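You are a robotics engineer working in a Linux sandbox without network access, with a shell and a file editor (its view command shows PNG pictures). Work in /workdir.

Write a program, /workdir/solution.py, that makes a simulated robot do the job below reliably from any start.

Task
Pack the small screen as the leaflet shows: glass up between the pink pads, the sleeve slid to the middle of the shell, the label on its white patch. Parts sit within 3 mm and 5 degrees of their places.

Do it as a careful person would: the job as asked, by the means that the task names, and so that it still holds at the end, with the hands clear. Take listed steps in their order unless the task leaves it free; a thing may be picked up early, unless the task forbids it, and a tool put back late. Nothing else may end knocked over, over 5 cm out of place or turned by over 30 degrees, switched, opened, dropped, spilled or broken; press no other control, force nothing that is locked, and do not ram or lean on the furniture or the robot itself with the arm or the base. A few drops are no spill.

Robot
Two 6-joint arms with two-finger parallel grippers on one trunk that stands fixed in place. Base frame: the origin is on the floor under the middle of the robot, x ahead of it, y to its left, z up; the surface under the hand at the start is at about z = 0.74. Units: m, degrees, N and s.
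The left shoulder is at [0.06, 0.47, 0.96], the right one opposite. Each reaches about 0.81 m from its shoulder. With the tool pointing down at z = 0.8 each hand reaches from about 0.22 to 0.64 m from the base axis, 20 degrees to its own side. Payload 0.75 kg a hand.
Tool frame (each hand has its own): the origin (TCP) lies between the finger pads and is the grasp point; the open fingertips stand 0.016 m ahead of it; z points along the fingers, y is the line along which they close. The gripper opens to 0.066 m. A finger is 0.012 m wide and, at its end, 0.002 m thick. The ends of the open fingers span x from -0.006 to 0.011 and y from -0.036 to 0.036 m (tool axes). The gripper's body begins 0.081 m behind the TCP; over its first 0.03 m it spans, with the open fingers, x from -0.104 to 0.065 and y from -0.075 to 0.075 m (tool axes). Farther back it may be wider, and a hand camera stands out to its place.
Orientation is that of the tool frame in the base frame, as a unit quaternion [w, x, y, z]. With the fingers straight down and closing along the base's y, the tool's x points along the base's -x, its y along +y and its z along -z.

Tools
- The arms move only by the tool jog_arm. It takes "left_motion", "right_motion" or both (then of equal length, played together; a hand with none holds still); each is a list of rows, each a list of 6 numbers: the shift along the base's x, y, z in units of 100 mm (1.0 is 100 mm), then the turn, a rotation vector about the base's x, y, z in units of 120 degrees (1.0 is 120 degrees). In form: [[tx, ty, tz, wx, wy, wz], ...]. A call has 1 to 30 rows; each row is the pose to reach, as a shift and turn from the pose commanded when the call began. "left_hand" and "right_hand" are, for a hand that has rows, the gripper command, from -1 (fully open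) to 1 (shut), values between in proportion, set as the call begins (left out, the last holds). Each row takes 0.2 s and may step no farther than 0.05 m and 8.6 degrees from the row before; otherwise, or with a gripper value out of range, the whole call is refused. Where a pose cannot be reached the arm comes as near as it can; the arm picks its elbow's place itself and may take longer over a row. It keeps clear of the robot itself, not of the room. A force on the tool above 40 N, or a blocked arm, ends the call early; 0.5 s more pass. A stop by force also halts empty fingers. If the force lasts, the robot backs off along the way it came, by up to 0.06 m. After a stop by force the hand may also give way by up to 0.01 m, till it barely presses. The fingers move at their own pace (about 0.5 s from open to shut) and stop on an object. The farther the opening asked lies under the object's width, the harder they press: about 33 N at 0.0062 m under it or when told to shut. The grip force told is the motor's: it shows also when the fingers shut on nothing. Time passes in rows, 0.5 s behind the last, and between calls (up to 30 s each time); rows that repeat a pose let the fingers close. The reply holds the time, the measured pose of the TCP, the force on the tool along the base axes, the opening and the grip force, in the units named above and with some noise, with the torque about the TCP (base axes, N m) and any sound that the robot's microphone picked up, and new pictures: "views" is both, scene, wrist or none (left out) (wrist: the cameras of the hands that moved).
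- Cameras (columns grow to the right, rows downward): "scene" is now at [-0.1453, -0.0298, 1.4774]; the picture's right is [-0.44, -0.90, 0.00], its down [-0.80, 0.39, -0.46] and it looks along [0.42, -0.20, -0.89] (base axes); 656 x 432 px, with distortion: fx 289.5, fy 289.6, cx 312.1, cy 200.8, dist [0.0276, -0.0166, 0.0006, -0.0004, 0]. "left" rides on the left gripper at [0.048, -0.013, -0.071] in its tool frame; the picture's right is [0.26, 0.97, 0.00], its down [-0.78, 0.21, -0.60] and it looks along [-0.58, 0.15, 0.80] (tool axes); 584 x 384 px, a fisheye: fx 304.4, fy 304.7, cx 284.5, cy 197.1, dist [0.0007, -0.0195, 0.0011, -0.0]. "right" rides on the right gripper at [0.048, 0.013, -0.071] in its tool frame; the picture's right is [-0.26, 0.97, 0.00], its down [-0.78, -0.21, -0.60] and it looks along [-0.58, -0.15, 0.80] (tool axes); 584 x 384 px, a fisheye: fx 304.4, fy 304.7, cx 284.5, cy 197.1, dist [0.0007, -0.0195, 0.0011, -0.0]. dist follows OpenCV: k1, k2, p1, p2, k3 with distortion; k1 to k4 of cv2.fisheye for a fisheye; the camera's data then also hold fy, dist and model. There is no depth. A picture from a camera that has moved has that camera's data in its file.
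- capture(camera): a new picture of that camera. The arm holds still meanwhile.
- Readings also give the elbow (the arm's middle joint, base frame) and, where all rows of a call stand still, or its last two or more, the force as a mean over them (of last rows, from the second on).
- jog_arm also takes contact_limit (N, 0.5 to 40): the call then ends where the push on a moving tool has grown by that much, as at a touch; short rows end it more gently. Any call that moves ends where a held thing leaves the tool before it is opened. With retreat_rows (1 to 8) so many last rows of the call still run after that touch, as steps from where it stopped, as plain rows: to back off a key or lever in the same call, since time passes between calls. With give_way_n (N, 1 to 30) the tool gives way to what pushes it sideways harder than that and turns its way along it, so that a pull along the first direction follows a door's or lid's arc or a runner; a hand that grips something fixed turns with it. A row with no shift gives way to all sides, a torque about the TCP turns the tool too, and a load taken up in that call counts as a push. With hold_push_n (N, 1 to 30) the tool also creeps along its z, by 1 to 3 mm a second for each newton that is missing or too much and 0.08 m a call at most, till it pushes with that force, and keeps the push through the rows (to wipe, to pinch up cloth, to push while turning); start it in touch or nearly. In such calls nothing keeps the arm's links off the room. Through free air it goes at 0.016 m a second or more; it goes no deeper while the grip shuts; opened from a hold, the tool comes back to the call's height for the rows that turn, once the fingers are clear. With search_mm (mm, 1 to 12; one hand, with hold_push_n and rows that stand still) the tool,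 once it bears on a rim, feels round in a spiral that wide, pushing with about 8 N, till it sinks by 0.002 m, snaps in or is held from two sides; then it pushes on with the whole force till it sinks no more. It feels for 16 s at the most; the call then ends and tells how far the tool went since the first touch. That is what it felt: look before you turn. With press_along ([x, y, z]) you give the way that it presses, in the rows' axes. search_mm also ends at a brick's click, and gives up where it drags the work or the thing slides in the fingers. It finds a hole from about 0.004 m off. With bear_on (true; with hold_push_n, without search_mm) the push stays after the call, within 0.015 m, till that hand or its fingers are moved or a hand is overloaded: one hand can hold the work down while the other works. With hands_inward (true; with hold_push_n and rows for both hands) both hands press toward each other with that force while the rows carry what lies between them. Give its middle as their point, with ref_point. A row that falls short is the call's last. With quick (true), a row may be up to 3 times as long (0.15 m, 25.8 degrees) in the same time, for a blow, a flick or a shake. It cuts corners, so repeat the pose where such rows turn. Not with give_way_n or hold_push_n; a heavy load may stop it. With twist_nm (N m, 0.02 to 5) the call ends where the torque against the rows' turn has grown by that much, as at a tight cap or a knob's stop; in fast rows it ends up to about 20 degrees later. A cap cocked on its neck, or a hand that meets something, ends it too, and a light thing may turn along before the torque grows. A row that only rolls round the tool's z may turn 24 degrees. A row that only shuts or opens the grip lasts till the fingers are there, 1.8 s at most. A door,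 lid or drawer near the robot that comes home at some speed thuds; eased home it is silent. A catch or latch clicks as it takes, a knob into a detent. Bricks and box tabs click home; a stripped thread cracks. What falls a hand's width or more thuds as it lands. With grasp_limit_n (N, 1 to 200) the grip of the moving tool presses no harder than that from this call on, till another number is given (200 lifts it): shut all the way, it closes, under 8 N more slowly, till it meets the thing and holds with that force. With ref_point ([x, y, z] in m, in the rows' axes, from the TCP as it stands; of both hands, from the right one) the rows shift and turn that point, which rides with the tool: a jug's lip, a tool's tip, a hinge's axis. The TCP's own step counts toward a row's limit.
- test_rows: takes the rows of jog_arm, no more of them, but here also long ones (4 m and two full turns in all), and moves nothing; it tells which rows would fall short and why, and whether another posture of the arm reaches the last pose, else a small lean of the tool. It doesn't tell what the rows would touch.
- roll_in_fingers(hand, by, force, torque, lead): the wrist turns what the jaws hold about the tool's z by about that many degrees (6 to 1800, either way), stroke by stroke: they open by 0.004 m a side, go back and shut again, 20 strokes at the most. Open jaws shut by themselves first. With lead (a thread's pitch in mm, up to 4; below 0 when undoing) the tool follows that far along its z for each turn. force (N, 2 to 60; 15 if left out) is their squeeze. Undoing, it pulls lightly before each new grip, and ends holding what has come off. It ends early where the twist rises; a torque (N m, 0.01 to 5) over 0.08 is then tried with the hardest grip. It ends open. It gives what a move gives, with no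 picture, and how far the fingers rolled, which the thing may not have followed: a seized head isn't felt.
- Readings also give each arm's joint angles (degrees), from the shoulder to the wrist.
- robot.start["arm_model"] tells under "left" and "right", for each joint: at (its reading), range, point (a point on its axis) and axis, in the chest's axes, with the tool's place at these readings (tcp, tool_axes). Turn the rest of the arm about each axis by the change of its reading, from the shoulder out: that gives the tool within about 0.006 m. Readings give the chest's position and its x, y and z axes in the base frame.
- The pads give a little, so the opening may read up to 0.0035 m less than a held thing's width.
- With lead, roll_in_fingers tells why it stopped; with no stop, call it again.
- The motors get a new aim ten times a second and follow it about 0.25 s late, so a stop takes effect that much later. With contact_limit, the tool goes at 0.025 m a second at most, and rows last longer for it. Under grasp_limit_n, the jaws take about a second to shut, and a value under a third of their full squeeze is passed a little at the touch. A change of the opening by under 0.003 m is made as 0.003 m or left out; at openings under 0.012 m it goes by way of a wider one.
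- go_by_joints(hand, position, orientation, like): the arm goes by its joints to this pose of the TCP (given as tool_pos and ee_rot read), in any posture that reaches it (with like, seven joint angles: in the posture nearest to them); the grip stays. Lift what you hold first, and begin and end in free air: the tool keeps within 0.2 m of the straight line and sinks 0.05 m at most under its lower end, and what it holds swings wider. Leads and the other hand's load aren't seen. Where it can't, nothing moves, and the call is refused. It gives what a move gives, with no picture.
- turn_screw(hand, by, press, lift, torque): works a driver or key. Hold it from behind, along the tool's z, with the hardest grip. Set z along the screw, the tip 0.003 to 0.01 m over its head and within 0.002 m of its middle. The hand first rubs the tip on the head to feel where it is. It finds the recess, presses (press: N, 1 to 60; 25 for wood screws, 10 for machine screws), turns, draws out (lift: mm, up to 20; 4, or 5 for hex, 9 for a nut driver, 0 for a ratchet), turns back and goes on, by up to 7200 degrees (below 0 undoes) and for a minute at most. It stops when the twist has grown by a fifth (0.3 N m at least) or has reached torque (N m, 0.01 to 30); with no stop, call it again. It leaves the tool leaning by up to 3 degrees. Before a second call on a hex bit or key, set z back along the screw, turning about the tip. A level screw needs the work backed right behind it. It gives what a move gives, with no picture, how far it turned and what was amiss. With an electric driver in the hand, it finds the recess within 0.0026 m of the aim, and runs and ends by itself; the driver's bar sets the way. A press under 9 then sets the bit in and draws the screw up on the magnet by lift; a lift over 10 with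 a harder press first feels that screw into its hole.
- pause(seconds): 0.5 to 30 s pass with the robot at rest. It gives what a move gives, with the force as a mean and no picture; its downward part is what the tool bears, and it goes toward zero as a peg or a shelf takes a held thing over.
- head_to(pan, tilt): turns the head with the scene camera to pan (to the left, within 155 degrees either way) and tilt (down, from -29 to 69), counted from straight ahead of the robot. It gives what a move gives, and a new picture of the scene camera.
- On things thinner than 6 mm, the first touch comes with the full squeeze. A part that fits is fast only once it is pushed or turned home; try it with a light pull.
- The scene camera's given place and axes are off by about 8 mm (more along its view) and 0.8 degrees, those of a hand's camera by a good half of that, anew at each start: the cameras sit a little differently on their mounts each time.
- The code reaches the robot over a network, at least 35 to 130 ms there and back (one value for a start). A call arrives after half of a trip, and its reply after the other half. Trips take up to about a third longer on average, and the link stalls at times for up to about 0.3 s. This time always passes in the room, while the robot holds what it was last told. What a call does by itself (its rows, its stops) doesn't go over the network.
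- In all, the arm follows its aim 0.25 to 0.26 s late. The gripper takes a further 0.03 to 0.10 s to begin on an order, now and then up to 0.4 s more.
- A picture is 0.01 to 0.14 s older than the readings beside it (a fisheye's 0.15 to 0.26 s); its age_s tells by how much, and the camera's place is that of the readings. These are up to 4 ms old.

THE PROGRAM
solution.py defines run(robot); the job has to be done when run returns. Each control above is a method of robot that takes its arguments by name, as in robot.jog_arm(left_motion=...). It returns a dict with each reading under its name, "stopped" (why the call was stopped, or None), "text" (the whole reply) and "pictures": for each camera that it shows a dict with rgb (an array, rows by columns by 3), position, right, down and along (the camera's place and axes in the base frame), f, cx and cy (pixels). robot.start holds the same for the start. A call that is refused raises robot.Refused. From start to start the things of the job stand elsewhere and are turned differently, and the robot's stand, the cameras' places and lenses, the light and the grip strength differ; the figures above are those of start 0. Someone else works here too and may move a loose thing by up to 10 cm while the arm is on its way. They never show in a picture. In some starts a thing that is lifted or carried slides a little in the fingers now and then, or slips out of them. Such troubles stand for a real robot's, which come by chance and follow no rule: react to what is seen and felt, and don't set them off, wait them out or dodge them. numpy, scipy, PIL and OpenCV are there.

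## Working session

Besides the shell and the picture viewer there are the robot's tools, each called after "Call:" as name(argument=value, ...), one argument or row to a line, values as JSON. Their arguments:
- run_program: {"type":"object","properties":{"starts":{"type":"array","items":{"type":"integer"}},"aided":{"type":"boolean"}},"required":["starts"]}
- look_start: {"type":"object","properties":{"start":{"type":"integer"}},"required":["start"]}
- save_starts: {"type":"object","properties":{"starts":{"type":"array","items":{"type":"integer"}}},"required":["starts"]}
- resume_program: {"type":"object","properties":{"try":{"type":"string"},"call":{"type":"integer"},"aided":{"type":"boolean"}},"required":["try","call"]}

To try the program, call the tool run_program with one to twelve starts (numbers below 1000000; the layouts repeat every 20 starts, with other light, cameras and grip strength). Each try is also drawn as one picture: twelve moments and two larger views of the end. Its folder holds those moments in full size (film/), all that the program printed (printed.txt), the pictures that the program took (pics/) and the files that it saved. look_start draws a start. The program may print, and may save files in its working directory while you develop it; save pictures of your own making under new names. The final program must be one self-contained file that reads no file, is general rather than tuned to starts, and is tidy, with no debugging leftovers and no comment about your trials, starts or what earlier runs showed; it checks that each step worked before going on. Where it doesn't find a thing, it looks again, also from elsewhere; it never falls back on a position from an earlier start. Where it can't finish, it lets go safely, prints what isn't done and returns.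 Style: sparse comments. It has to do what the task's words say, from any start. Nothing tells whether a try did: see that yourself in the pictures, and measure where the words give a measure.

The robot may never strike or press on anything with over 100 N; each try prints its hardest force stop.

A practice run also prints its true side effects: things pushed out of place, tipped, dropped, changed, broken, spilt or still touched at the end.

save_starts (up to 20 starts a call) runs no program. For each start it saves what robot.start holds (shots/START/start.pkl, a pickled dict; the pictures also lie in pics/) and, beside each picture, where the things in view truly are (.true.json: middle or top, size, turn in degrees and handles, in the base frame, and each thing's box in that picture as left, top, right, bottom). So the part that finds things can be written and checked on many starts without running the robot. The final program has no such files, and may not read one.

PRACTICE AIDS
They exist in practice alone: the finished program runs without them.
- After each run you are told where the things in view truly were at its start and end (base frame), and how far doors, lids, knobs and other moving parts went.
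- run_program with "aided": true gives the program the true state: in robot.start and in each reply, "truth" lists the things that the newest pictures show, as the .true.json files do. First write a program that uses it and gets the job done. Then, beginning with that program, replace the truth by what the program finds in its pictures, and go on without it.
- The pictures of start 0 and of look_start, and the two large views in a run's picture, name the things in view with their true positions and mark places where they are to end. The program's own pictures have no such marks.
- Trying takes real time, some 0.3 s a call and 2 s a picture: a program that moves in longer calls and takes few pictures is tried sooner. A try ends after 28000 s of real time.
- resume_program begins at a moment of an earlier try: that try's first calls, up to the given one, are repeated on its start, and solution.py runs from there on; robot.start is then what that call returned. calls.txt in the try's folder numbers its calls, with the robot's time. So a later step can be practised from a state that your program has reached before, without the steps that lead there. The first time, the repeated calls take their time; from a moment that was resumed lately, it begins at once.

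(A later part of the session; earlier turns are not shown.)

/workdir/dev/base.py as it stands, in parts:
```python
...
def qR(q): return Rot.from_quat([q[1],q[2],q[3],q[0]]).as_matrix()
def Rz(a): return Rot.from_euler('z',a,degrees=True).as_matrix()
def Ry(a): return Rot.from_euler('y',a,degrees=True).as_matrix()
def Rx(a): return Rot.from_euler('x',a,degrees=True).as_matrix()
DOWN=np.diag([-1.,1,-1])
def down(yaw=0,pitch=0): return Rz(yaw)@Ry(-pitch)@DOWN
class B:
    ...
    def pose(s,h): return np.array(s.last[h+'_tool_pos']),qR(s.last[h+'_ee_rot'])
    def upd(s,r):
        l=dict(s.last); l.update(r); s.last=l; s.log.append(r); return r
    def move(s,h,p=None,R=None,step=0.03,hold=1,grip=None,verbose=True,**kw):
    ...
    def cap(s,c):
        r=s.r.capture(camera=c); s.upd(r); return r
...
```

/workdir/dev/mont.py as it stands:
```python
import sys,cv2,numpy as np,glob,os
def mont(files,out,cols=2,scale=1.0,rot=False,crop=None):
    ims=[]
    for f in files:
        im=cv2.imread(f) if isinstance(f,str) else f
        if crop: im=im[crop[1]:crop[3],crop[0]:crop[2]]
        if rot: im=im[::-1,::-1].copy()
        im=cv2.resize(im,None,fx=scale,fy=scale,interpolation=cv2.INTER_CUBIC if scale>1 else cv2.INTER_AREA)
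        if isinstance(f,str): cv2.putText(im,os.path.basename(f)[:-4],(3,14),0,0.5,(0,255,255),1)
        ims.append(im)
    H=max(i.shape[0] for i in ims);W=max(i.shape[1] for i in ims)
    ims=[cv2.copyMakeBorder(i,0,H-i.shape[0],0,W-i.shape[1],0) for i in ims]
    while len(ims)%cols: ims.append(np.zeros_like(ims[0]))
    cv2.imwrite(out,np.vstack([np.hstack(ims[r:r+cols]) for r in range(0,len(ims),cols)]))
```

View /workdir/v/a.png

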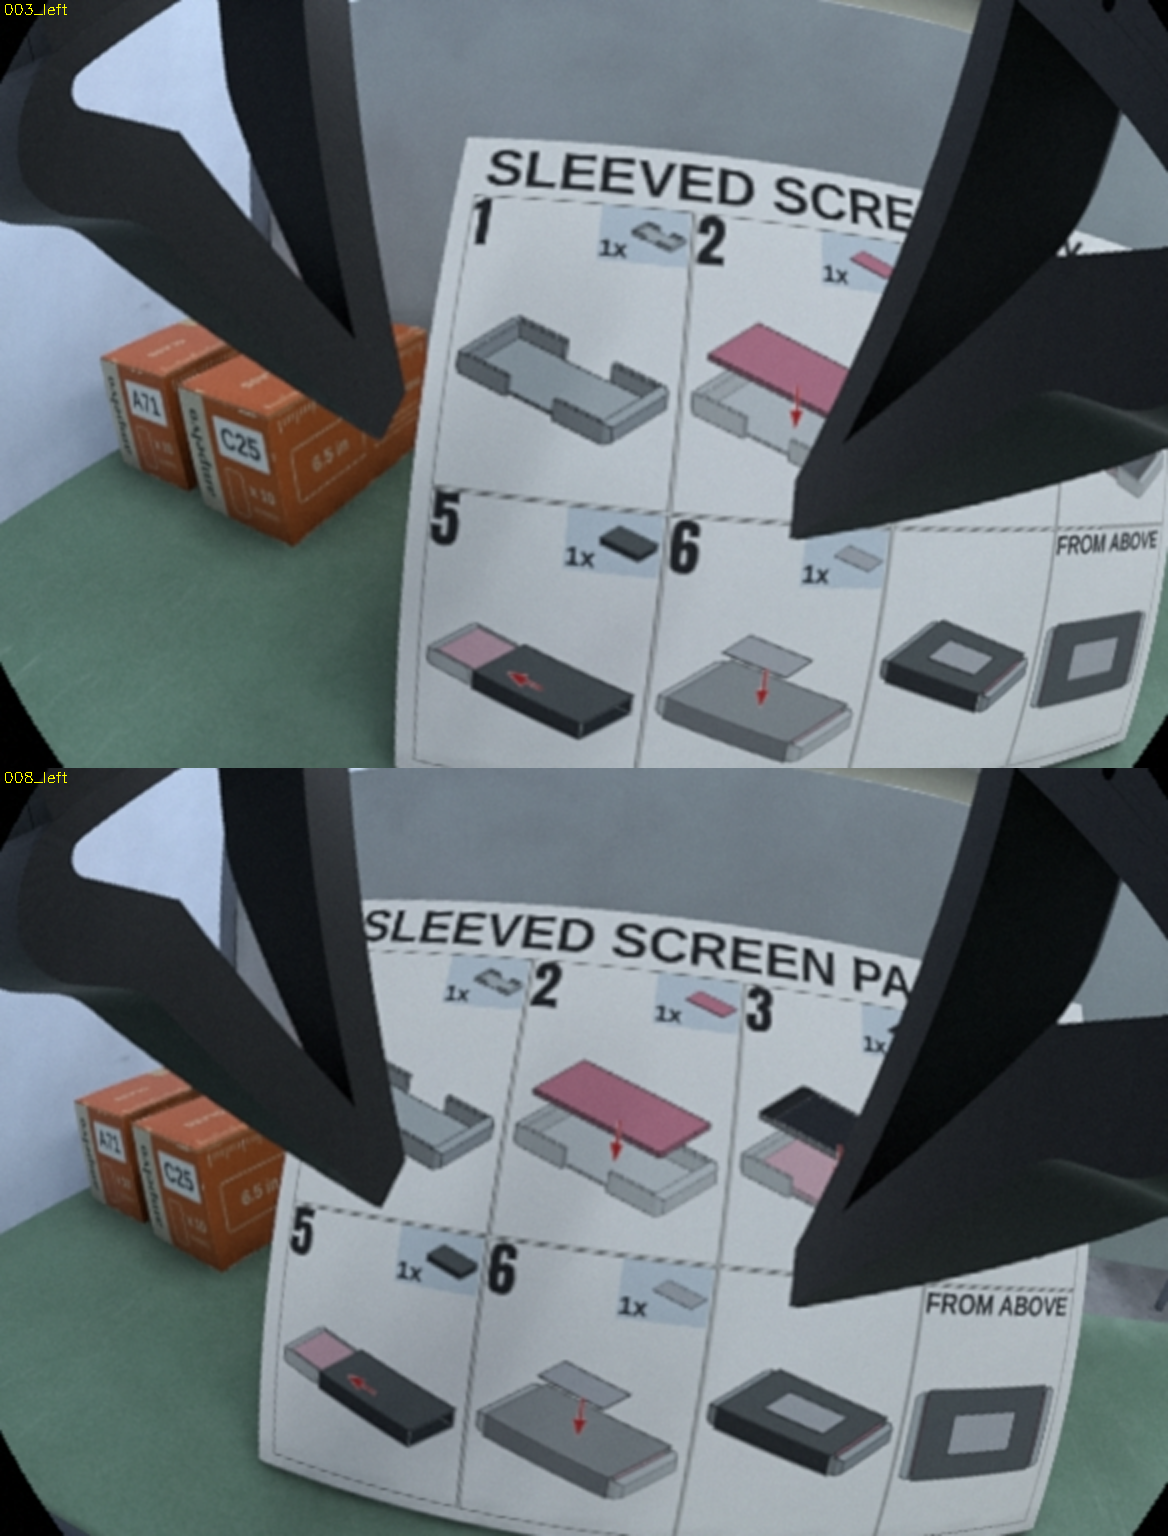

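View /workdir/v/b.png

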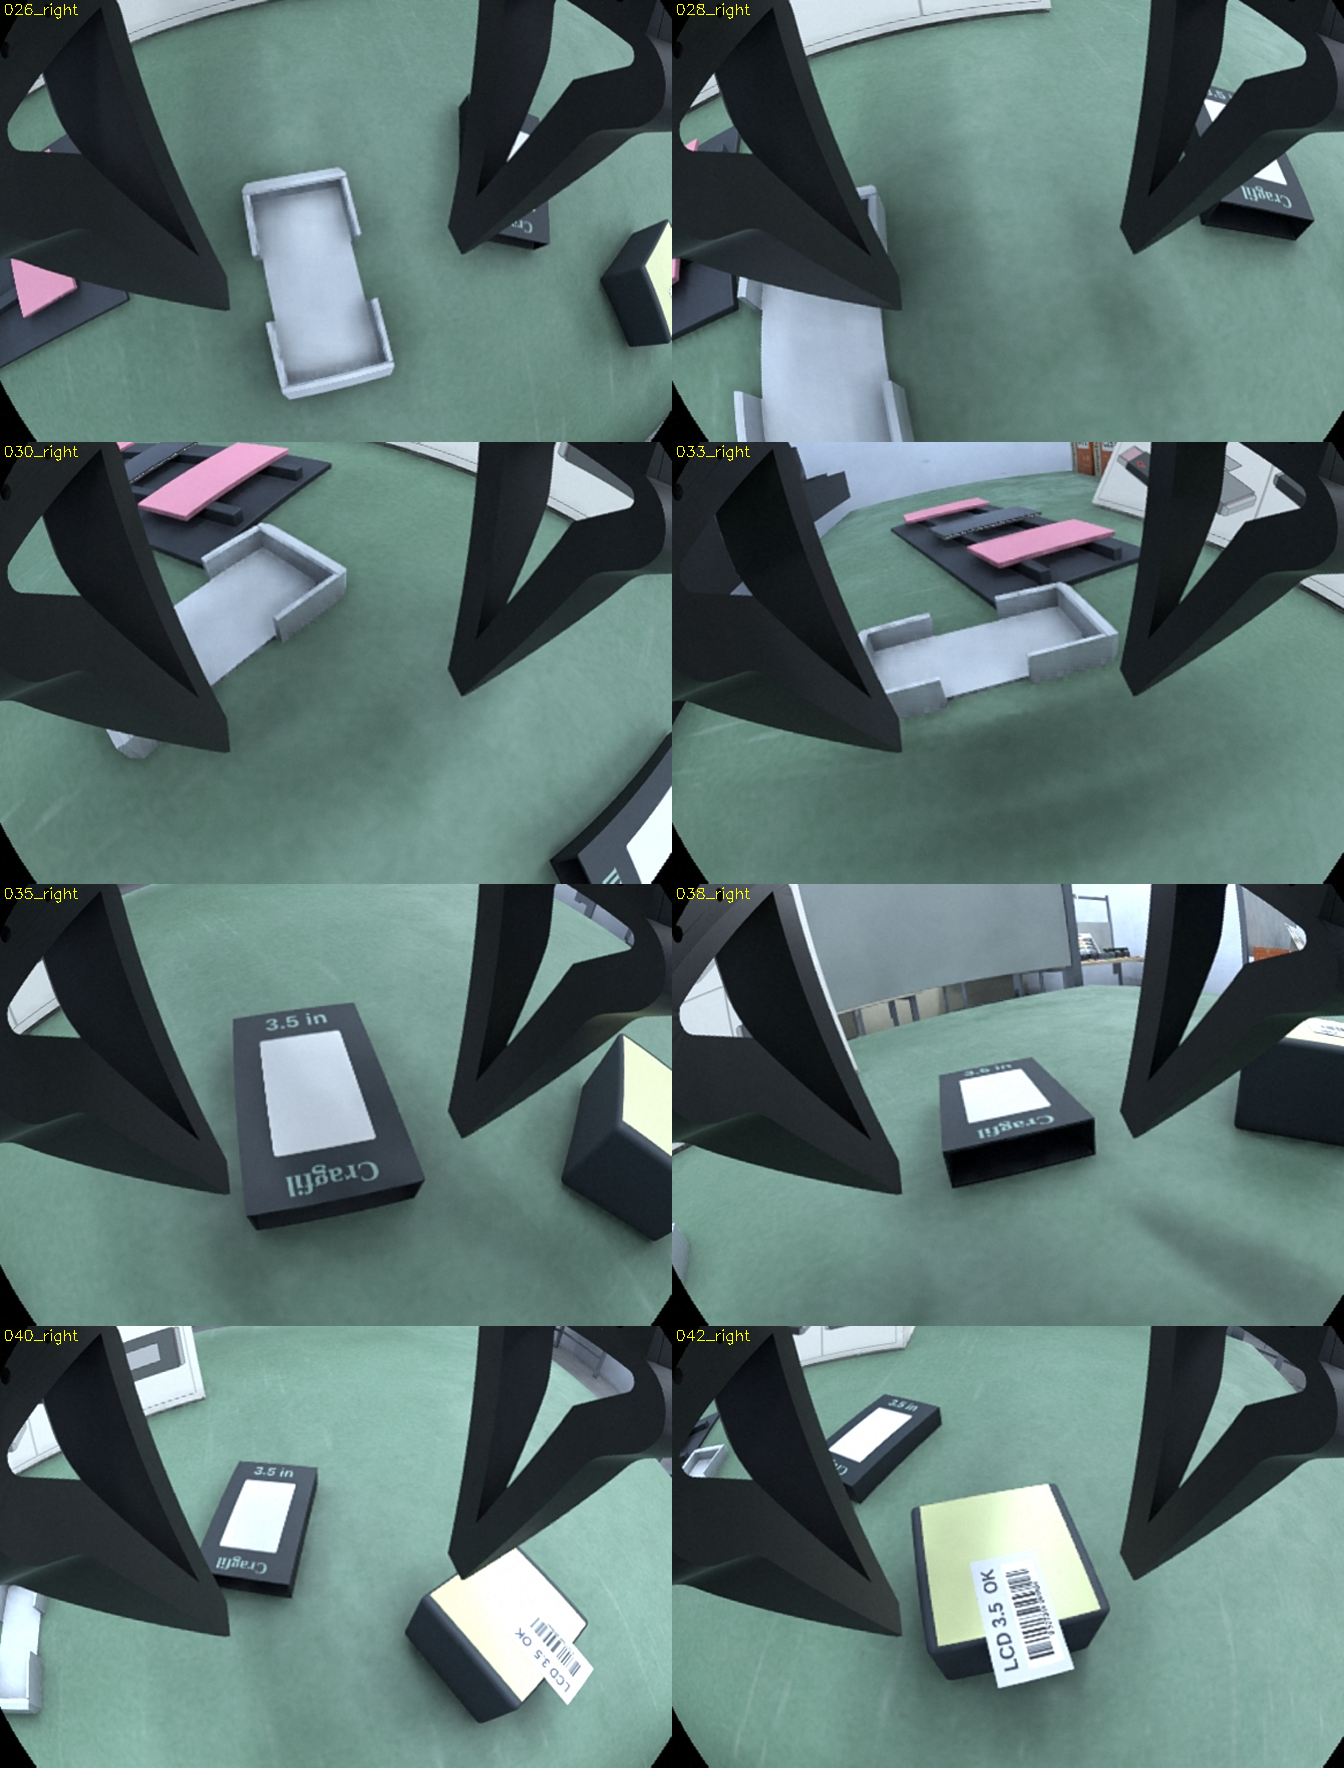

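```bash
cd /workdir/dev; cat > k1.py <<'E'
from base import *
S=[pickle.load(open(f'../shots/{i}/start.pkl','rb')) for i in range(20)]
L=pickle.load(open('../runs/003_start0/log.pkl','rb'))
def fk(m,q):
    T=np.eye(4)
    for p,a,d in zip(m['point'],m['axis'],np.array(q)-m['at']):
        a=np.array(a);p=np.array(p)
        if not a.any(): continue
        R=Rot.from_rotvec(a/np.linalg.norm(a)*d,degrees=True).as_matrix()
        A=np.eye(4);A[:3,:3]=R;A[:3,3]=p-R@p;T=T@A
    return T[:3,:3]@m['tcp']+T[:3,3]+[0,0,0.96],T[:3,:3]@np.array(m['tool_axes']).T
for h in('left','right'):
    m=S[0]['arm_model'][h]
    for r in L:
        if h+'_tool_pos' not in r or h+" joints allow a turn about the tool's z of" not in r: continue
        p,R=fk(m,r[h+'_joint angles'])
        print(h,(p-r[h+'_tool_pos'])*1000,Rot.from_matrix(R@qR(r[h+'_ee_rot']).T).as_rotvec(degrees=True).round(2))
    for s in S[:3]:
        m=s['arm_model'][h]; p,R=fk(m,[0]*7); print('zero',p,R.round(3).tolist())
        P=np.array(m['point']); print(np.linalg.norm(np.diff(np.vstack([P,m['tcp']]),axis=0),axis=1))
        c=s['pictures'][h]; R=qR(s[h+'_ee_rot']); print('cam',R.T@(c['position']-s[h+'_tool_pos']),(R.T@np.c_[c['right'],c['down'],c['along']]).T.round(4).tolist())
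print([ (s['pictures']['left']['cx'],s['pictures']['left']['cy'],s['pictures']['right']['f']) for s in S[:6]])
E
python3 k1.py; python3 -c "
from mont import *
import numpy as np
ims=[]
for h in ('left','right'):
    a=np.array([cv2.imread(f'../shots/{i}/pics/000_{h}.png') for i in range(20)]).astype(float)
    ims.append(np.clip(a.mean(0)*1.5,0,255).astype(np.uint8))
mont(ims,'../v/a.png',2,1.1)
"
```

```text
left [-0.3561 -0.0045  0.1295] [ 0.05 -0.04  0.02]
left [-0.212  -0.0252  0.2947] [0.1  0.05 0.05]
left [ 0.0546  0.0161 -0.5794] [-0.04 -0.03 -0.08]
left [0.1894 0.2043 0.131 ] [-0.03 -0.06  0.04]
left [-0.2625 -0.2619 -0.5017] [ 0.01  0.03 -0.18]
left [-0.3641 -0.1198 -0.2425] [ 0.02 -0.01 -0.02]
left [ 0.0131 -0.2472  0.0536] [-0.09 -0.05  0.01]
left [0.0915 0.2249 0.132 ] [-0.03  0.03 -0.01]
left [ 0.17    0.2427 -0.1044] [0.1  0.05 0.02]
left [-0.1879  0.1536 -0.2997] [-0.02  0.07  0.06]
zero [0.1195 0.47   1.7596] [[1.0, 0.001, -0.001], [-0.001, 1.0, -0.0], [0.001, 0.0, 1.0]]
[0.0481 0.     0.3058 0.2    0.1    0.1047 0.0949]
cam [ 0.048  -0.0127 -0.071 ] [[0.2573, 0.9664, -0.0004], [-0.7753, 0.2061, -0.597], [-0.5769, 0.1538, 0.8023]]
zero [0.1195 0.47   1.7598] [[1.0, 0.001, -0.001], [-0.001, 1.0, -0.0], [0.001, -0.0, 1.0]]
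[0.0481 0.     0.3058 0.2001 0.1    0.1047 0.095 ]
cam [ 0.048  -0.0127 -0.0708] [[0.2573, 0.9664, -0.0006], [-0.7756, 0.2061, -0.5968], [-0.5764, 0.154, 0.8025]]
zero [0.1194 0.47   1.7597] [[1.0, 0.001, -0.001], [-0.001, 1.0, -0.0], [0.001, 0.0, 1.0]]
[0.048  0.     0.3059 0.1999 0.1    0.1048 0.0949]
cam [ 0.0482 -0.0127 -0.0712] [[0.2569, 0.9664, 0.0008], [-0.7754, 0.2066, -0.5969], [-0.577, 0.1526, 0.8024]]
right [ 0.2061 -0.2123  0.3306] [ 0.01 -0.05  0.04]
right [ 0.1014 -0.3724 -0.1957] [-0.04  0.08  0.01]
right [-0.5131  0.2548 -0.3496] [ 0.   -0.02 -0.04]
right [0.3217 0.3196 0.28  ] [ 0.05 -0.1   0.  ]
right [-0.1623  0.0306  0.0485] [-0.05  0.03 -0.01]
right [0.3496 0.1305 0.5004] [ 0.13 -0.09  0.01]
right [ 0.2849 -0.2518  0.1582] [ 0.04  0.02 -0.05]
right [ 0.0069  0.1583 -0.3633] [-0.03  0.    0.03]
right [-0.0342  0.1735  0.2466] [ 0.02 -0.04  0.08]
right [0.6278 0.1216 0.3828] [ 0.02 -0.1   0.04]
zero [ 0.1196 -0.47    1.7597] [[1.0, -0.001, -0.001], [0.001, 1.0, -0.0], [0.001, -0.0, 1.0]]
[0.048  0.     0.3059 0.2    0.1    0.1047 0.095 ]
cam [ 0.0472  0.0125 -0.0703] [[-0.2567, 0.9666, 0.0012], [-0.7753, -0.2052, -0.5973], [-0.577, -0.1541, 0.802]]
zero [ 0.1195 -0.47    1.7598] [[1.0, -0.001, -0.001], [0.001, 1.0, 0.0], [0.001, -0.0, 1.0]]
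[0.048  0.     0.3059 0.2001 0.1    0.1047 0.095 ]
cam [ 0.0472  0.0125 -0.0704] [[-0.2554, 0.9668, 0.0006], [-0.7758, -0.2046, -0.597], [-0.577, -0.1529, 0.8024]]
zero [ 0.1195 -0.4701  1.7598] [[1.0, -0.001, -0.001], [0.001, 1.0, 0.0], [0.001, 0.0, 1.0]]
[0.0481 0.     0.3059 0.2001 0.1    0.1047 0.095 ]
cam [ 0.0473  0.0122 -0.0708] [[-0.2553, 0.9668, -0.0006], [-0.7757, -0.2052, -0.5969], [-0.5772, -0.1519, 0.8024]]
[(284.5, 197.1, 304.4), (284.5, 197.1, 304.4), (284.5, 197.1, 304.4), (284.5, 197.1, 304.4), (284.5, 197.1, 304.4), (284.5, 197.1, 304.4)]
```

View /workdir/v/a.png

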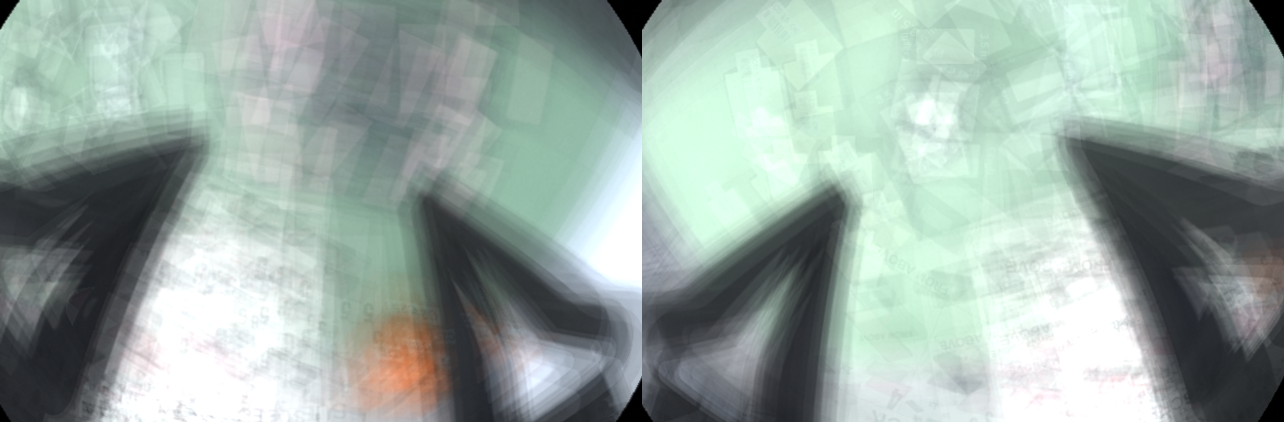

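```bash
cd /workdir; cat >> dev/base.py <<'E'
SG={'left':np.array([-1,1,1,-1,1,-1.]),'right':np.ones(6)}
def fk(h,q,all=False):
    a=np.array(q)*SG[h]
    p=np.array([0.06,0.47 if h=='left' else -0.47,0.96]);R=np.eye(3);P=[];A=[]
    for ang,ax,off in zip(a,'zyyzyz',[(0,0,0),(0.0595,0,0.3),(0,0,0.2),(0,0,0.1),(0,0,0.1047),(0,0,0.095)]):
        P.append(p);A.append(R[:,2 if ax=='z' else 1])
        R=R@(Rz(ang) if ax=='z' else Ry(ang));p=p+R@off
    if all:
        A=np.array(A)*SG[h][:,None]
        return p,R,np.vstack([np.cross(A,p-np.array(P)).T,A.T])*np.pi/180,np.array(P),A
    return p,R
def ik(h,p,R,q):
    q=np.array(q,float)
    for i in range(60):
        p0,R0,J,_,_=fk(h,q,True)
        e=np.r_[p-p0,Rot.from_matrix(R@R0.T).as_rotvec()]
        if np.abs(e).max()<1e-7: break
        d=np.linalg.solve(J.T@J+1e-10*np.eye(6),J.T@e); q+=d/max(1,np.abs(d).max()/15)
    return q
def jq(r,h): return np.delete(np.array(r[h+'_joint angles']),2)
E
cat dev/base.py > solution.py; cat >> solution.py <<'E'
def run(robot):
    b=B(robot); D=[]
    def rec(h,tag):
        D.append((tag,h,b.cmd[h][0].copy(),b.cmd[h][1].copy(),{k:v for k,v in b.last.items() if k not in('pictures','text')}))
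    def shot(h,tag):
        r=b.cap(h); rec(h,tag); D[-1][4]['pic']=r['pictures'][h]
    b.move('right',[0.30,-0.6,0.85],down(-30),hold=2,verbose=False)
    b.move('left',[0.33,0.45,0.85],down(-20),hold=2,verbose=False)
    for g in (-1,-0.6,-0.2,0.2,0.6,1,-1):
        for h in('left','right'):
            b.move(h,hold=3,grip=g,verbose=False); shot(h,'finger')
    for h,p in (('left',[0.35,0.1,0.83]),('right',[0.4,-0.25,0.83])):
        b.move(h,p,down(),hold=2,verbose=False); rec(h,'ramp')
        q0=ik(h,np.array(p),down(),jq(b.last,h))
        seq=list(np.arange(1,11)*0.25)+list(np.arange(9,-11,-1)*0.25)+list(np.arange(-9,1)*0.25)
        for d in seq:
            b.move(h,*fk(h,q0+d*np.array([1,-1,1,1,1,1])),hold=0,verbose=False); rec(h,'ramp')
        for i in range(5):
            b.upd(robot.pause(seconds=1+i)); rec(h,'pause')
        rng=np.random.default_rng(1)
        for i in range(20):
            b.move(h,*fk(h,q0+rng.normal(size=6)*1.2),hold=0,verbose=False); rec(h,'rand')
            b.upd(robot.pause(seconds=0.5)); rec(h,'randp')
        if h=='left': b.move('left',[0.33,0.35,0.88],down(-20),hold=2,verbose=False)
    T={t['name']:t for t in robot.start['truth']}
    rng=np.random.default_rng(2)
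    for h,name in(('right','card sleeve'),('left','small phone screen'),('right','moulded screen shell')):
        for i in range(14):
            r=b.cap('scene') if i in(0,) else None
            if r: T.update({t['name']:t for t in r['truth']})
            c=np.array(T[name]['centre'])
            for k in range(100):
                R=Rz(rng.uniform(-70,70)+(30 if h=='right' else -30))@Ry(rng.uniform(-15,25))@Rx(rng.uniform(-15,15))@DOWN
                look=R@[-0.58,0,0.8]; d=rng.uniform(0.15,0.24)
                p=c-look*d-R@[0.048,0,-0.071]
                q=ik(h,p,R,jq(b.last,h))
                if p[2]>0.795 and p[0]>0.27 and q[2]>25 and abs(q[5])<160 and abs(q[3])<60 and q[1]<65 and np.allclose(fk(h,q)[0],p,atol=1e-4): break
            b.move(h,p,R,hold=2,verbose=False)
            if 'out of reach' in b.last['text'] or b.last['stopped']: print(b.last['text']); b.cmd[h]=list(b.pose(h))
            shot(h,name); T.update({t['name']:t for t in b.last['truth']})
        b.move(h,[0.33,0.4 if h=='left' else -0.4,0.9],down(),verbose=False)
    pickle.dump(D,open('D.pkl','wb'))
E
```

```text
(no output)
```

Call:
run_program(
  starts=[0,2,13],
  aided=true,
)

```text
start 0: the program ran to its end; ended at 337 s after 293 calls; force stops 0; side effects: none; picture: runs/004_start0/film.png
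truly, at the start (base frame, m): moulded screen shell middle [0.388, -0.142, 0.747], turned -178.0 degrees; foam pad middle [0.439, 0.03, 0.756], turned 17.0 degrees; small phone screen middle [0.41, 0.121, 0.756], turned 17.0 degrees; foam pad middle [0.382, 0.211, 0.756], turned 17.0 degrees; card sleeve middle [0.432, -0.275, 0.749], turned -21.0 degrees; sleeve label middle [0.295, -0.397, 0.785], turned 20.0 degrees; ribbed pad rest middle [0.41, 0.121, 0.747], turned -73.0 degrees; label block middle [0.32, -0.388, 0.762], turned -70.0 degrees; sleeve leaflet middle [0.68, -0.005, 0.873], turned -80.0 degrees
truly, at the end (base frame, m): moulded screen shell middle [0.388, -0.142, 0.747], turned -178.0 degrees; foam pad middle [0.439, 0.03, 0.756], turned 17.0 degrees; small phone screen middle [0.41, 0.121, 0.756], turned 17.0 degrees; foam pad middle [0.382, 0.211, 0.756], turned 17.0 degrees; card sleeve middle [0.432, -0.275, 0.749], turned -21.0 degrees; sleeve label middle [0.295, -0.397, 0.785], turned 20.0 degrees; label block middle [0.32, -0.388, 0.762], turned -70.0 degrees; ribbed pad rest middle [0.41, 0.121, 0.747], turned -73.0 degrees

start 2: the program ran to its end; ended at 342 s after 293 calls; force stops 0; side effects: none; picture: runs/004_start2/film.png
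truly, at the start (base frame, m): moulded screen shell middle [0.364, -0.063, 0.747], turned -175.0 degrees; foam pad middle [0.393, 0.128, 0.756], turned -22.0 degrees; small phone screen middle [0.427, 0.216, 0.756], turned -22.0 degrees; foam pad middle [0.462, 0.305, 0.756], turned -22.0 degrees; card sleeve middle [0.43, -0.239, 0.749], turned -26.0 degrees; sleeve label middle [0.416, -0.428, 0.785], turned 11.0 degrees; label block middle [0.442, -0.423, 0.762], turned -79.0 degrees; ribbed pad rest middle [0.427, 0.216, 0.747], turned -112.0 degrees; sleeve leaflet middle [0.689, -0.028, 0.873], turned -86.0 degrees
truly, at the end (base frame, m): moulded screen shell middle [0.364, -0.063, 0.747], turned -175.0 degrees; foam pad middle [0.393, 0.128, 0.756], turned -22.0 degrees; small phone screen middle [0.427, 0.216, 0.756], turned -22.0 degrees; foam pad middle [0.462, 0.305, 0.756], turned -22.0 degrees; card sleeve middle [0.43, -0.239, 0.749], turned -26.0 degrees; sleeve label middle [0.416, -0.428, 0.785], turned 11.0 degrees; label block middle [0.442, -0.423, 0.762], turned -79.0 degrees; ribbed pad rest middle [0.427, 0.216, 0.747], turned -112.0 degrees

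start 13: the program ran to its end; ended at 342 s after 293 calls; force stops 0; side effects: none; picture: runs/004_start13/film.png
truly, at the start (base frame, m): moulded screen shell middle [0.377, -0.078, 0.747], turned 12.0 degrees; foam pad middle [0.314, 0.119, 0.756], turned 14.0 degrees; small phone screen middle [0.291, 0.211, 0.756], turned 14.0 degrees; foam pad middle [0.268, 0.304, 0.756], turned 14.0 degrees; card sleeve middle [0.341, -0.24, 0.749], turned -62.0 degrees; sleeve label middle [0.347, -0.413, 0.785], turned -18.0 degrees; label block middle [0.373, -0.421, 0.762], turned -108.0 degrees; ribbed pad rest middle [0.291, 0.211, 0.747], turned -76.0 degrees; sleeve leaflet middle [0.63, -0.057, 0.873], turned -105.0 degrees
truly, at the end (base frame, m): moulded screen shell middle [0.377, -0.078, 0.747], turned 12.0 degrees; foam pad middle [0.314, 0.119, 0.756], turned 14.0 degrees; small phone screen middle [0.291, 0.211, 0.756], turned 14.0 degrees; foam pad middle [0.268, 0.304, 0.756], turned 14.0 degrees; card sleeve middle [0.341, -0.24, 0.749], turned -62.0 degrees; sleeve label middle [0.347, -0.413, 0.785], turned -18.0 degrees; label block middle [0.373, -0.421, 0.762], turned -108.0 degrees; ribbed pad rest middle [0.291, 0.211, 0.747], turned -76.0 degrees; sealed ampelvo carton middle [0.717, 0.435, 0.791], turned -93.0 degrees; sealed ampelvo carton middle [0.723, 0.57, 0.791], turned -88.0 degrees
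```

```bash
ls /workdir/runs; python3 -c "import matplotlib; print(matplotlib.__version__)"
```

```text
002_start1
003_start0
004_start0
004_start13
004_start2Traceback (most recent call last):
  File "<string>", line 1, in <module>
    import matplotlib; print(matplotlib.__version__)
    ^^^^^^^^^^^^^^^^^
ModuleNotFoundError: No module named 'matplotlib'
```

```bash
cd /workdir/dev; cat > k2.py <<'E'
from base import *
import sys
D=pickle.load(open(f'../runs/004_start{sys.argv[1]}/D.pkl','rb'))
np.set_printoptions(precision=2,floatmode='fixed',formatter={'float':lambda v:'%5.2f'%v})
for hh in sys.argv[2:]:
  k=0
  for tag,h,p,R,r in D:
    if h!=hh or tag not in('ramp','pause','rand','randp'): continue
    q=jq(r,h); qc=ik(h,p,R,q)
    if k==0: q0=qc; print(q0)
    k+=1
    pm,Rm,J,_,_=fk(h,q,True)
    tau=(J*180/np.pi).T@np.r_[r[h+'_ft_force'],r[h+'_torque']]
    if tag=='ramp' and k%2==0: continue
    if k>62: break
    print(tag[:5].ljust(5),qc-q0,'lag',qc-q,'tau',tau)
E
python3 k2.py 0 left; python3 k2.py 2 right | head -27
```

```text
[51.91 32.45 87.89  0.00 59.66 51.91]
ramp  [ 0.00  0.00  0.00  0.00  0.00  0.00] lag [ 0.31  1.55 -1.81 -0.40  0.46  0.61] tau [-0.32 -0.14  1.12 -0.14  0.79 -0.04]
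ramp  [ 0.50 -0.50  0.50  0.50  0.50  0.50] lag [ 0.31  0.95 -1.21  0.10  0.66  0.21] tau [ 0.01  0.22 -0.29 -0.03 -0.34 -0.06]
ramp  [ 1.00 -1.00  1.00  1.00  1.00  1.00] lag [ 0.41  0.55 -0.71  0.00  0.36  0.31] tau [-0.35  0.20 -0.65 -0.17 -0.56 -0.05]
ramp  [ 1.50 -1.50  1.50  1.50  1.50  1.50] lag [ 0.51  0.05 -0.71  0.10  0.46  0.31] tau [-0.21  0.13 -1.20 -0.13 -0.93 -0.06]
ramp  [ 2.00 -2.00  2.00  2.00  2.00  2.00] lag [ 0.31  0.05 -0.81  0.20  0.46  0.31] tau [ 0.04 -0.20 -1.45 -0.00 -0.96 -0.03]
ramp  [ 2.50 -2.50  2.50  2.50  2.50  2.50] lag [ 0.41 -0.15 -0.51  0.10  0.26  0.31] tau [-0.32  0.40 -1.09 -0.21 -0.96 -0.07]
ramp  [ 2.00 -2.00  2.00  2.00  2.00  2.00] lag [-0.09  0.45 -1.01 -0.40  0.06 -0.19] tau [ 0.10  0.30  0.08  0.13 -0.05  0.07]
ramp  [ 1.50 -1.50  1.50  1.50  1.50  1.50] lag [-0.39  0.95 -1.41  0.00  0.16 -0.39] tau [-0.01  0.42  1.40  0.05  0.86  0.05]
ramp  [ 1.00 -1.00  1.00  1.00  1.00  1.00] lag [-0.29  1.45 -1.61 -0.20  0.36 -0.29] tau [-0.08  0.28  1.17  0.01  0.74  0.03]
ramp  [ 0.50 -0.50  0.50  0.50  0.50  0.50] lag [-0.19  1.35 -1.51 -0.50  0.06 -0.29] tau [ 0.25  0.60  1.53  0.19  0.87  0.09]
ramp  [ 0.00 -0.00  0.00  0.00 -0.00  0.00] lag [-0.19  1.45 -1.51 -0.60  0.26  0.01] tau [-0.03  0.13  1.36  0.09  0.89  0.07]
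ramp  [-0.50  0.50 -0.50 -0.50 -0.50 -0.50] lag [-0.29  1.35 -1.41 -0.40  0.06 -0.19] tau [ 0.10  0.22  1.38  0.14  0.87  0.08]
ramp  [-1.00  1.00 -1.00 -1.00 -1.00 -1.00] lag [-0.19  1.45 -1.81 -0.50  0.36 -0.09] tau [ 0.22  0.22  1.44  0.15  0.93  0.04]
ramp  [-1.50  1.50 -1.50 -1.50 -1.50 -1.50] lag [-0.39  1.45 -1.81 -0.20  0.46  0.01] tau [-0.33  0.51  1.77 -0.08  1.02  0.00]
ramp  [-2.00  2.00 -2.00 -2.00 -2.00 -2.00] lag [-0.09  1.25 -1.41 -0.70 -0.14  0.21] tau [-0.31  0.05  1.18 -0.03  0.80  0.06]
ramp  [-2.50  2.50 -2.50 -2.50 -2.50 -2.50] lag [-0.19  1.45 -1.61 -0.40  0.26 -0.09] tau [-0.40 -0.34  0.47 -0.06  0.48  0.07]
ramp  [-2.00  2.00 -2.00 -2.00 -2.00 -2.00] lag [ 0.31  0.95 -1.11  0.10  0.66  0.41] tau [-0.12 -0.70 -1.27 -0.10 -0.62 -0.05]
ramp  [-1.50  1.50 -1.50 -1.50 -1.50 -1.50] lag [ 0.41  0.45 -1.01  0.00  0.66  0.31] tau [-0.03 -0.18 -1.07 -0.13 -0.68 -0.10]
ramp  [-1.00  1.00 -1.00 -1.00 -1.00 -1.00] lag [ 0.31  0.05 -0.71  0.00  0.06  0.31] tau [-0.31  0.21 -0.19 -0.19 -0.24 -0.07]
ramp  [-0.50  0.50 -0.50 -0.50 -0.50 -0.50] lag [ 0.31 -0.05 -0.81  0.10  0.56  0.51] tau [-0.17  0.24 -1.34 -0.14 -1.08 -0.05]
ramp  [-0.00 -0.00  0.00 -0.00 -0.00 -0.00] lag [ 0.41 -0.05 -0.81 -0.10  0.16  0.31] tau [ 0.25  0.57 -0.15  0.04 -0.37 -0.03]
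pause [-0.00 -0.00  0.00  0.00 -0.00 -0.00] lag [ 0.41  0.05 -0.81 -0.20  0.06  0.31] tau [ 0.16  0.63 -0.25 -0.04 -0.44 -0.04]
pause [-0.00 -0.00  0.00  0.00 -0.00 -0.00] lag [ 0.41  0.05 -0.81 -0.20  0.06  0.31] tau [-0.12  0.49 -0.13 -0.10 -0.30 -0.02]
pause [-0.00 -0.00  0.00  0.00 -0.00 -0.00] lag [ 0.31  0.15 -0.81 -0.20  0.06  0.31] tau [ 0.28  0.22 -0.11  0.07 -0.20 -0.02]
pause [-0.00 -0.00  0.00  0.00 -0.00 -0.00] lag [ 0.31  0.15 -0.81 -0.20  0.06  0.31] tau [-0.39  0.42 -0.02 -0.17 -0.20 -0.02]
pause [-0.00 -0.00  0.00  0.00 -0.00 -0.00] lag [ 0.31  0.25 -0.81 -0.20  0.06  0.21] tau [-0.55  0.28 -0.34 -0.26 -0.35 -0.04]
rand  [ 0.41  0.99  0.40 -1.56  1.09  0.54] lag [ 0.43  1.24 -0.72 -0.16  0.55  0.05] tau [-0.23 -0.80 -1.13 -0.08 -0.53 -0.02]
randp [ 0.41  0.99  0.40 -1.56  1.09  0.54] lag [ 0.43  1.24 -0.82 -0.16  0.45  0.05] tau [-0.16 -0.58 -0.67 -0.07 -0.28  0.00]
rand  [-0.64  0.70  0.44  0.35  0.03  0.66] lag [-0.33  0.95 -0.78  0.25  0.20  0.17] tau [-0.14 -0.37 -0.47 -0.06 -0.15 -0.01]
randp [-0.64  0.70  0.44  0.35  0.03  0.66] lag [-0.33  0.95 -0.78  0.15  0.40  0.17] tau [-0.01 -0.05 -0.51 -0.06 -0.31 -0.05]
rand  [-0.88 -0.20 -0.58  0.72  0.05 -0.35] lag [-0.37  0.06 -1.59  0.12  0.41 -0.34] tau [ 0.26  0.78  0.50  0.05  0.05 -0.01]
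randp [-0.88 -0.20 -0.58  0.72  0.05 -0.35] lag [-0.27  0.06 -1.49  0.02  0.41 -0.34] tau [ 0.00  1.08  0.50 -0.02 -0.06  0.01]
rand  [-0.94 -0.31  0.01 -0.33  1.55  1.21] lag [-0.33  0.04 -0.90 -0.13  0.52  0.42] tau [ 0.14  0.27 -1.03  0.07 -0.85 -0.02]
randp [-0.94 -0.31  0.01 -0.33  1.55  1.21] lag [-0.33  0.04 -0.90 -0.13  0.52  0.42] tau [-0.03  0.47 -0.73  0.00 -0.74 -0.01]
rand  [-3.25 -2.27 -0.21 -0.51  0.26  0.26] lag [-0.04 -0.12 -1.12 -0.11  0.12 -0.33] tau [-0.12  0.39 -0.41  0.09 -0.41  0.09]
randp [-3.25 -2.27 -0.21 -0.51  0.26  0.26] lag [-0.04 -0.12 -1.12 -0.11  0.12 -0.33] tau [ 0.17  0.68 -0.03  0.12 -0.24  0.05]
rand  [ 2.54 -1.33 -0.45  2.45  0.78  0.80] lag [ 0.05  0.92 -1.37  0.25  0.44  0.11] tau [-0.20  0.41  0.54 -0.19  0.19 -0.07]
randp [ 2.54 -1.33 -0.45  2.45  0.78  0.80] lag [ 0.05  0.92 -1.37  0.25  0.34  0.11] tau [ 0.12  0.17  0.30 -0.03  0.10 -0.05]
rand  [-0.62 -1.98  0.20  0.13 -1.47 -0.82] lag [-0.21  0.27 -0.71 -0.17 -0.01 -0.31] tau [ 0.39  0.11 -0.71  0.19 -0.50  0.03]
randp [-0.62 -1.98  0.20  0.13 -1.47 -0.82] lag [-0.21  0.27 -0.71 -0.17 -0.01 -0.31] tau [ 0.27  0.24 -0.86  0.18 -0.67  0.07]
rand  [-0.09 -1.13 -0.12  0.11  0.04 -0.61] lag [ 0.32  1.12 -1.03 -0.09  0.51 -0.10] tau [-0.36 -0.01 -0.19 -0.10 -0.15  0.06]
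randp [-0.09 -1.13 -0.12  0.11  0.04 -0.61] lag [ 0.32  1.12 -1.03 -0.09  0.51 -0.10] tau [-0.06 -0.18 -0.38  0.03 -0.21  0.07]
[32.91 22.32 105.81  0.00 51.87 32.91]
ramp  [ 0.00  0.00  0.00  0.00  0.00  0.00] lag [-0.09  1.22 -1.59 -0.20  0.57  0.21] tau [-0.03  0.27  1.12 -0.00  0.58 -0.01]
ramp  [ 0.50 -0.50  0.50  0.50  0.50  0.50] lag [ 0.31  0.72 -0.89 -0.50  0.07  0.61] tau [ 0.10  0.41  0.40  0.03  0.09 -0.00]
ramp  [ 1.00 -1.00  1.00  1.00  1.00  1.00] lag [ 0.31  0.22 -0.39  0.10  0.37  0.21] tau [-0.12 -0.34 -0.91 -0.11 -0.50 -0.08]
ramp  [ 1.50 -1.50  1.50  1.50  1.50  1.50] lag [ 0.31 -0.28 -0.49 -0.10  0.47  0.21] tau [-0.08  0.02 -1.07 -0.10 -0.70 -0.04]
ramp  [ 2.00 -2.00  2.00  2.00  2.00  2.00] lag [ 0.41 -0.18 -0.59 -0.10  0.57  0.51] tau [ 0.20  0.38 -0.74  0.08 -0.66 -0.03]
ramp  [ 2.50 -2.50  2.50  2.50  2.50  2.50] lag [ 0.21 -0.28 -0.29  0.10  0.27  0.31] tau [-0.09 -0.57 -1.63 -0.07 -0.87 -0.05]
ramp  [ 2.00 -2.00  2.00  2.00  2.00  2.00] lag [-0.09  0.22 -0.79 -0.40 -0.13  0.11] tau [ 0.02  0.47  0.59  0.01  0.19  0.03]
ramp  [ 1.50 -1.50  1.50  1.50  1.50  1.50] lag [-0.19  0.72 -1.19 -0.50 -0.03  0.21] tau [ 0.08  0.69  1.58  0.07  0.73  0.06]
ramp  [ 1.00 -1.00  1.00  1.00  1.00  1.00] lag [-0.19  1.02 -1.19 -0.30 -0.23 -0.19] tau [ 0.35  0.28  1.46  0.24  0.86  0.09]
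ramp  [ 0.50 -0.50  0.50  0.50  0.50  0.50] lag [-0.09  0.92 -1.09 -0.40 -0.13  0.31] tau [ 0.32 -0.06  1.25  0.14  0.88 -0.01]
ramp  [ 0.00 -0.00  0.00  0.00 -0.00 -0.00] lag [-0.29  0.82 -0.99 -0.30 -0.33 -0.09] tau [-0.08 -0.00  1.28  0.02  0.85  0.06]
ramp  [-0.50  0.50 -0.50 -0.50 -0.50 -0.50] lag [-0.19  1.02 -1.29 -0.40 -0.13  0.11] tau [-0.28  0.32  1.28 -0.07  0.73  0.03]
ramp  [-1.00  1.00 -1.00 -1.00 -1.00 -1.00] lag [-0.29  0.82 -1.09 -0.30 -0.23 -0.29] tau [ 0.31  0.05  1.08  0.20  0.72  0.05]
ramp  [-1.50  1.50 -1.50 -1.50 -1.50 -1.50] lag [-0.39  0.92 -1.19 -0.10  0.07 -0.09] tau [-0.04  0.16  1.25  0.02  0.81  0.03]
ramp  [-2.00  2.00 -2.00 -2.00 -2.00 -2.00] lag [-0.29  0.82 -1.09 -0.40 -0.23  0.01] tau [ 0.07  0.39  1.29  0.10  0.73  0.08]
ramp  [-2.50  2.50 -2.50 -2.50 -2.50 -2.50] lag [-0.29  0.92 -1.09 -0.40 -0.03  0.11] tau [ 0.00  0.26  1.42  0.07  0.86  0.06]
ramp  [-2.00  2.00 -2.00 -2.00 -2.00 -2.00] lag [ 0.21  0.42 -0.59 -0.10 -0.13  0.31] tau [-0.35  0.27  0.62 -0.16  0.26 -0.04]
ramp  [-1.50  1.50 -1.50 -1.50 -1.50 -1.50] lag [ 0.31 -0.08 -0.59 -0.10  0.57  0.51] tau [-0.15  0.58 -0.82 -0.10 -0.72 -0.05]
ramp  [-1.00  1.00 -1.00 -1.00 -1.00 -1.00] lag [ 0.31 -0.18 -0.59 -0.10  0.47  0.51] tau [ 0.12  0.02 -1.18  0.05 -0.72  0.01]
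ramp  [-0.50  0.50 -0.50 -0.50 -0.50 -0.50] lag [ 0.31 -0.38 -0.29 -0.10  0.17  0.61] tau [-0.22  0.17 -1.17 -0.12 -0.82 -0.05]
ramp  [-0.00 -0.00  0.00  0.00 -0.00 -0.00] lag [ 0.31 -0.18 -0.59 -0.10  0.47  0.51] tau [-0.35 -0.18 -1.42 -0.21 -0.86 -0.07]
pause [-0.00 -0.00  0.00  0.00 -0.00 -0.00] lag [ 0.31 -0.18 -0.59 -0.10  0.47  0.51] tau [ 0.17  0.02 -1.22  0.01 -0.77 -0.05]
pause [-0.00 -0.00  0.00  0.00 -0.00 -0.00] lag [ 0.31 -0.08 -0.69 -0.10  0.47  0.51] tau [-0.10 -0.21 -1.39 -0.13 -0.84 -0.07]
pause [-0.00 -0.00  0.00  0.00 -0.00 -0.00] lag [ 0.21 -0.08 -0.79 -0.10  0.47  0.51] tau [ 0.00 -0.17 -1.01 -0.05 -0.60 -0.04]
pause [-0.00 -0.00  0.00  0.00 -0.00 -0.00] lag [ 0.21  0.02 -0.79 -0.10  0.47  0.41] tau [ 0.19 -0.03 -0.81  0.01 -0.56 -0.06]
pause [-0.00 -0.00  0.00  0.00 -0.00 -0.00] lag [ 0.21  0.12 -0.89 -0.10  0.47  0.41] tau [-0.38  0.02 -0.76 -0.23 -0.47 -0.04]
```

```bash
cd /workdir/dev; python3 -c "
from mont import *
import pickle
D=pickle.load(open('../runs/004_start2/D.pkl','rb'))
def g(im): return (255*(im[...,::-1]/255.)**0.6).astype(np.uint8)
F=[d for d in D if d[0]=='finger']
print([(d[1],d[4][d[1]+'_width']) for d in F])
mont([g(F[i][4]['pic']['rgb']) for i in (0,1,4,5,10,11)],'../v/a.png',2,1.2)
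F=[d for d in D if d[0]=='moulded screen shell']
mont([d[4]['pic']['rgb'][...,::-1] for d in F[:12]],'../v/b.png',4,1.1,crop=(140,50,440,330))
"
```

```text
[('left', 0.0659), ('right', 0.0659), ('left', 0.0529), ('right', 0.0529), ('left', 0.04), ('right', 0.04), ('left', 0.0259), ('right', 0.0259), ('left', 0.013), ('right', 0.013), ('left', 0.0), ('right', 0.0), ('left', 0.0659), ('right', 0.0656)]
```

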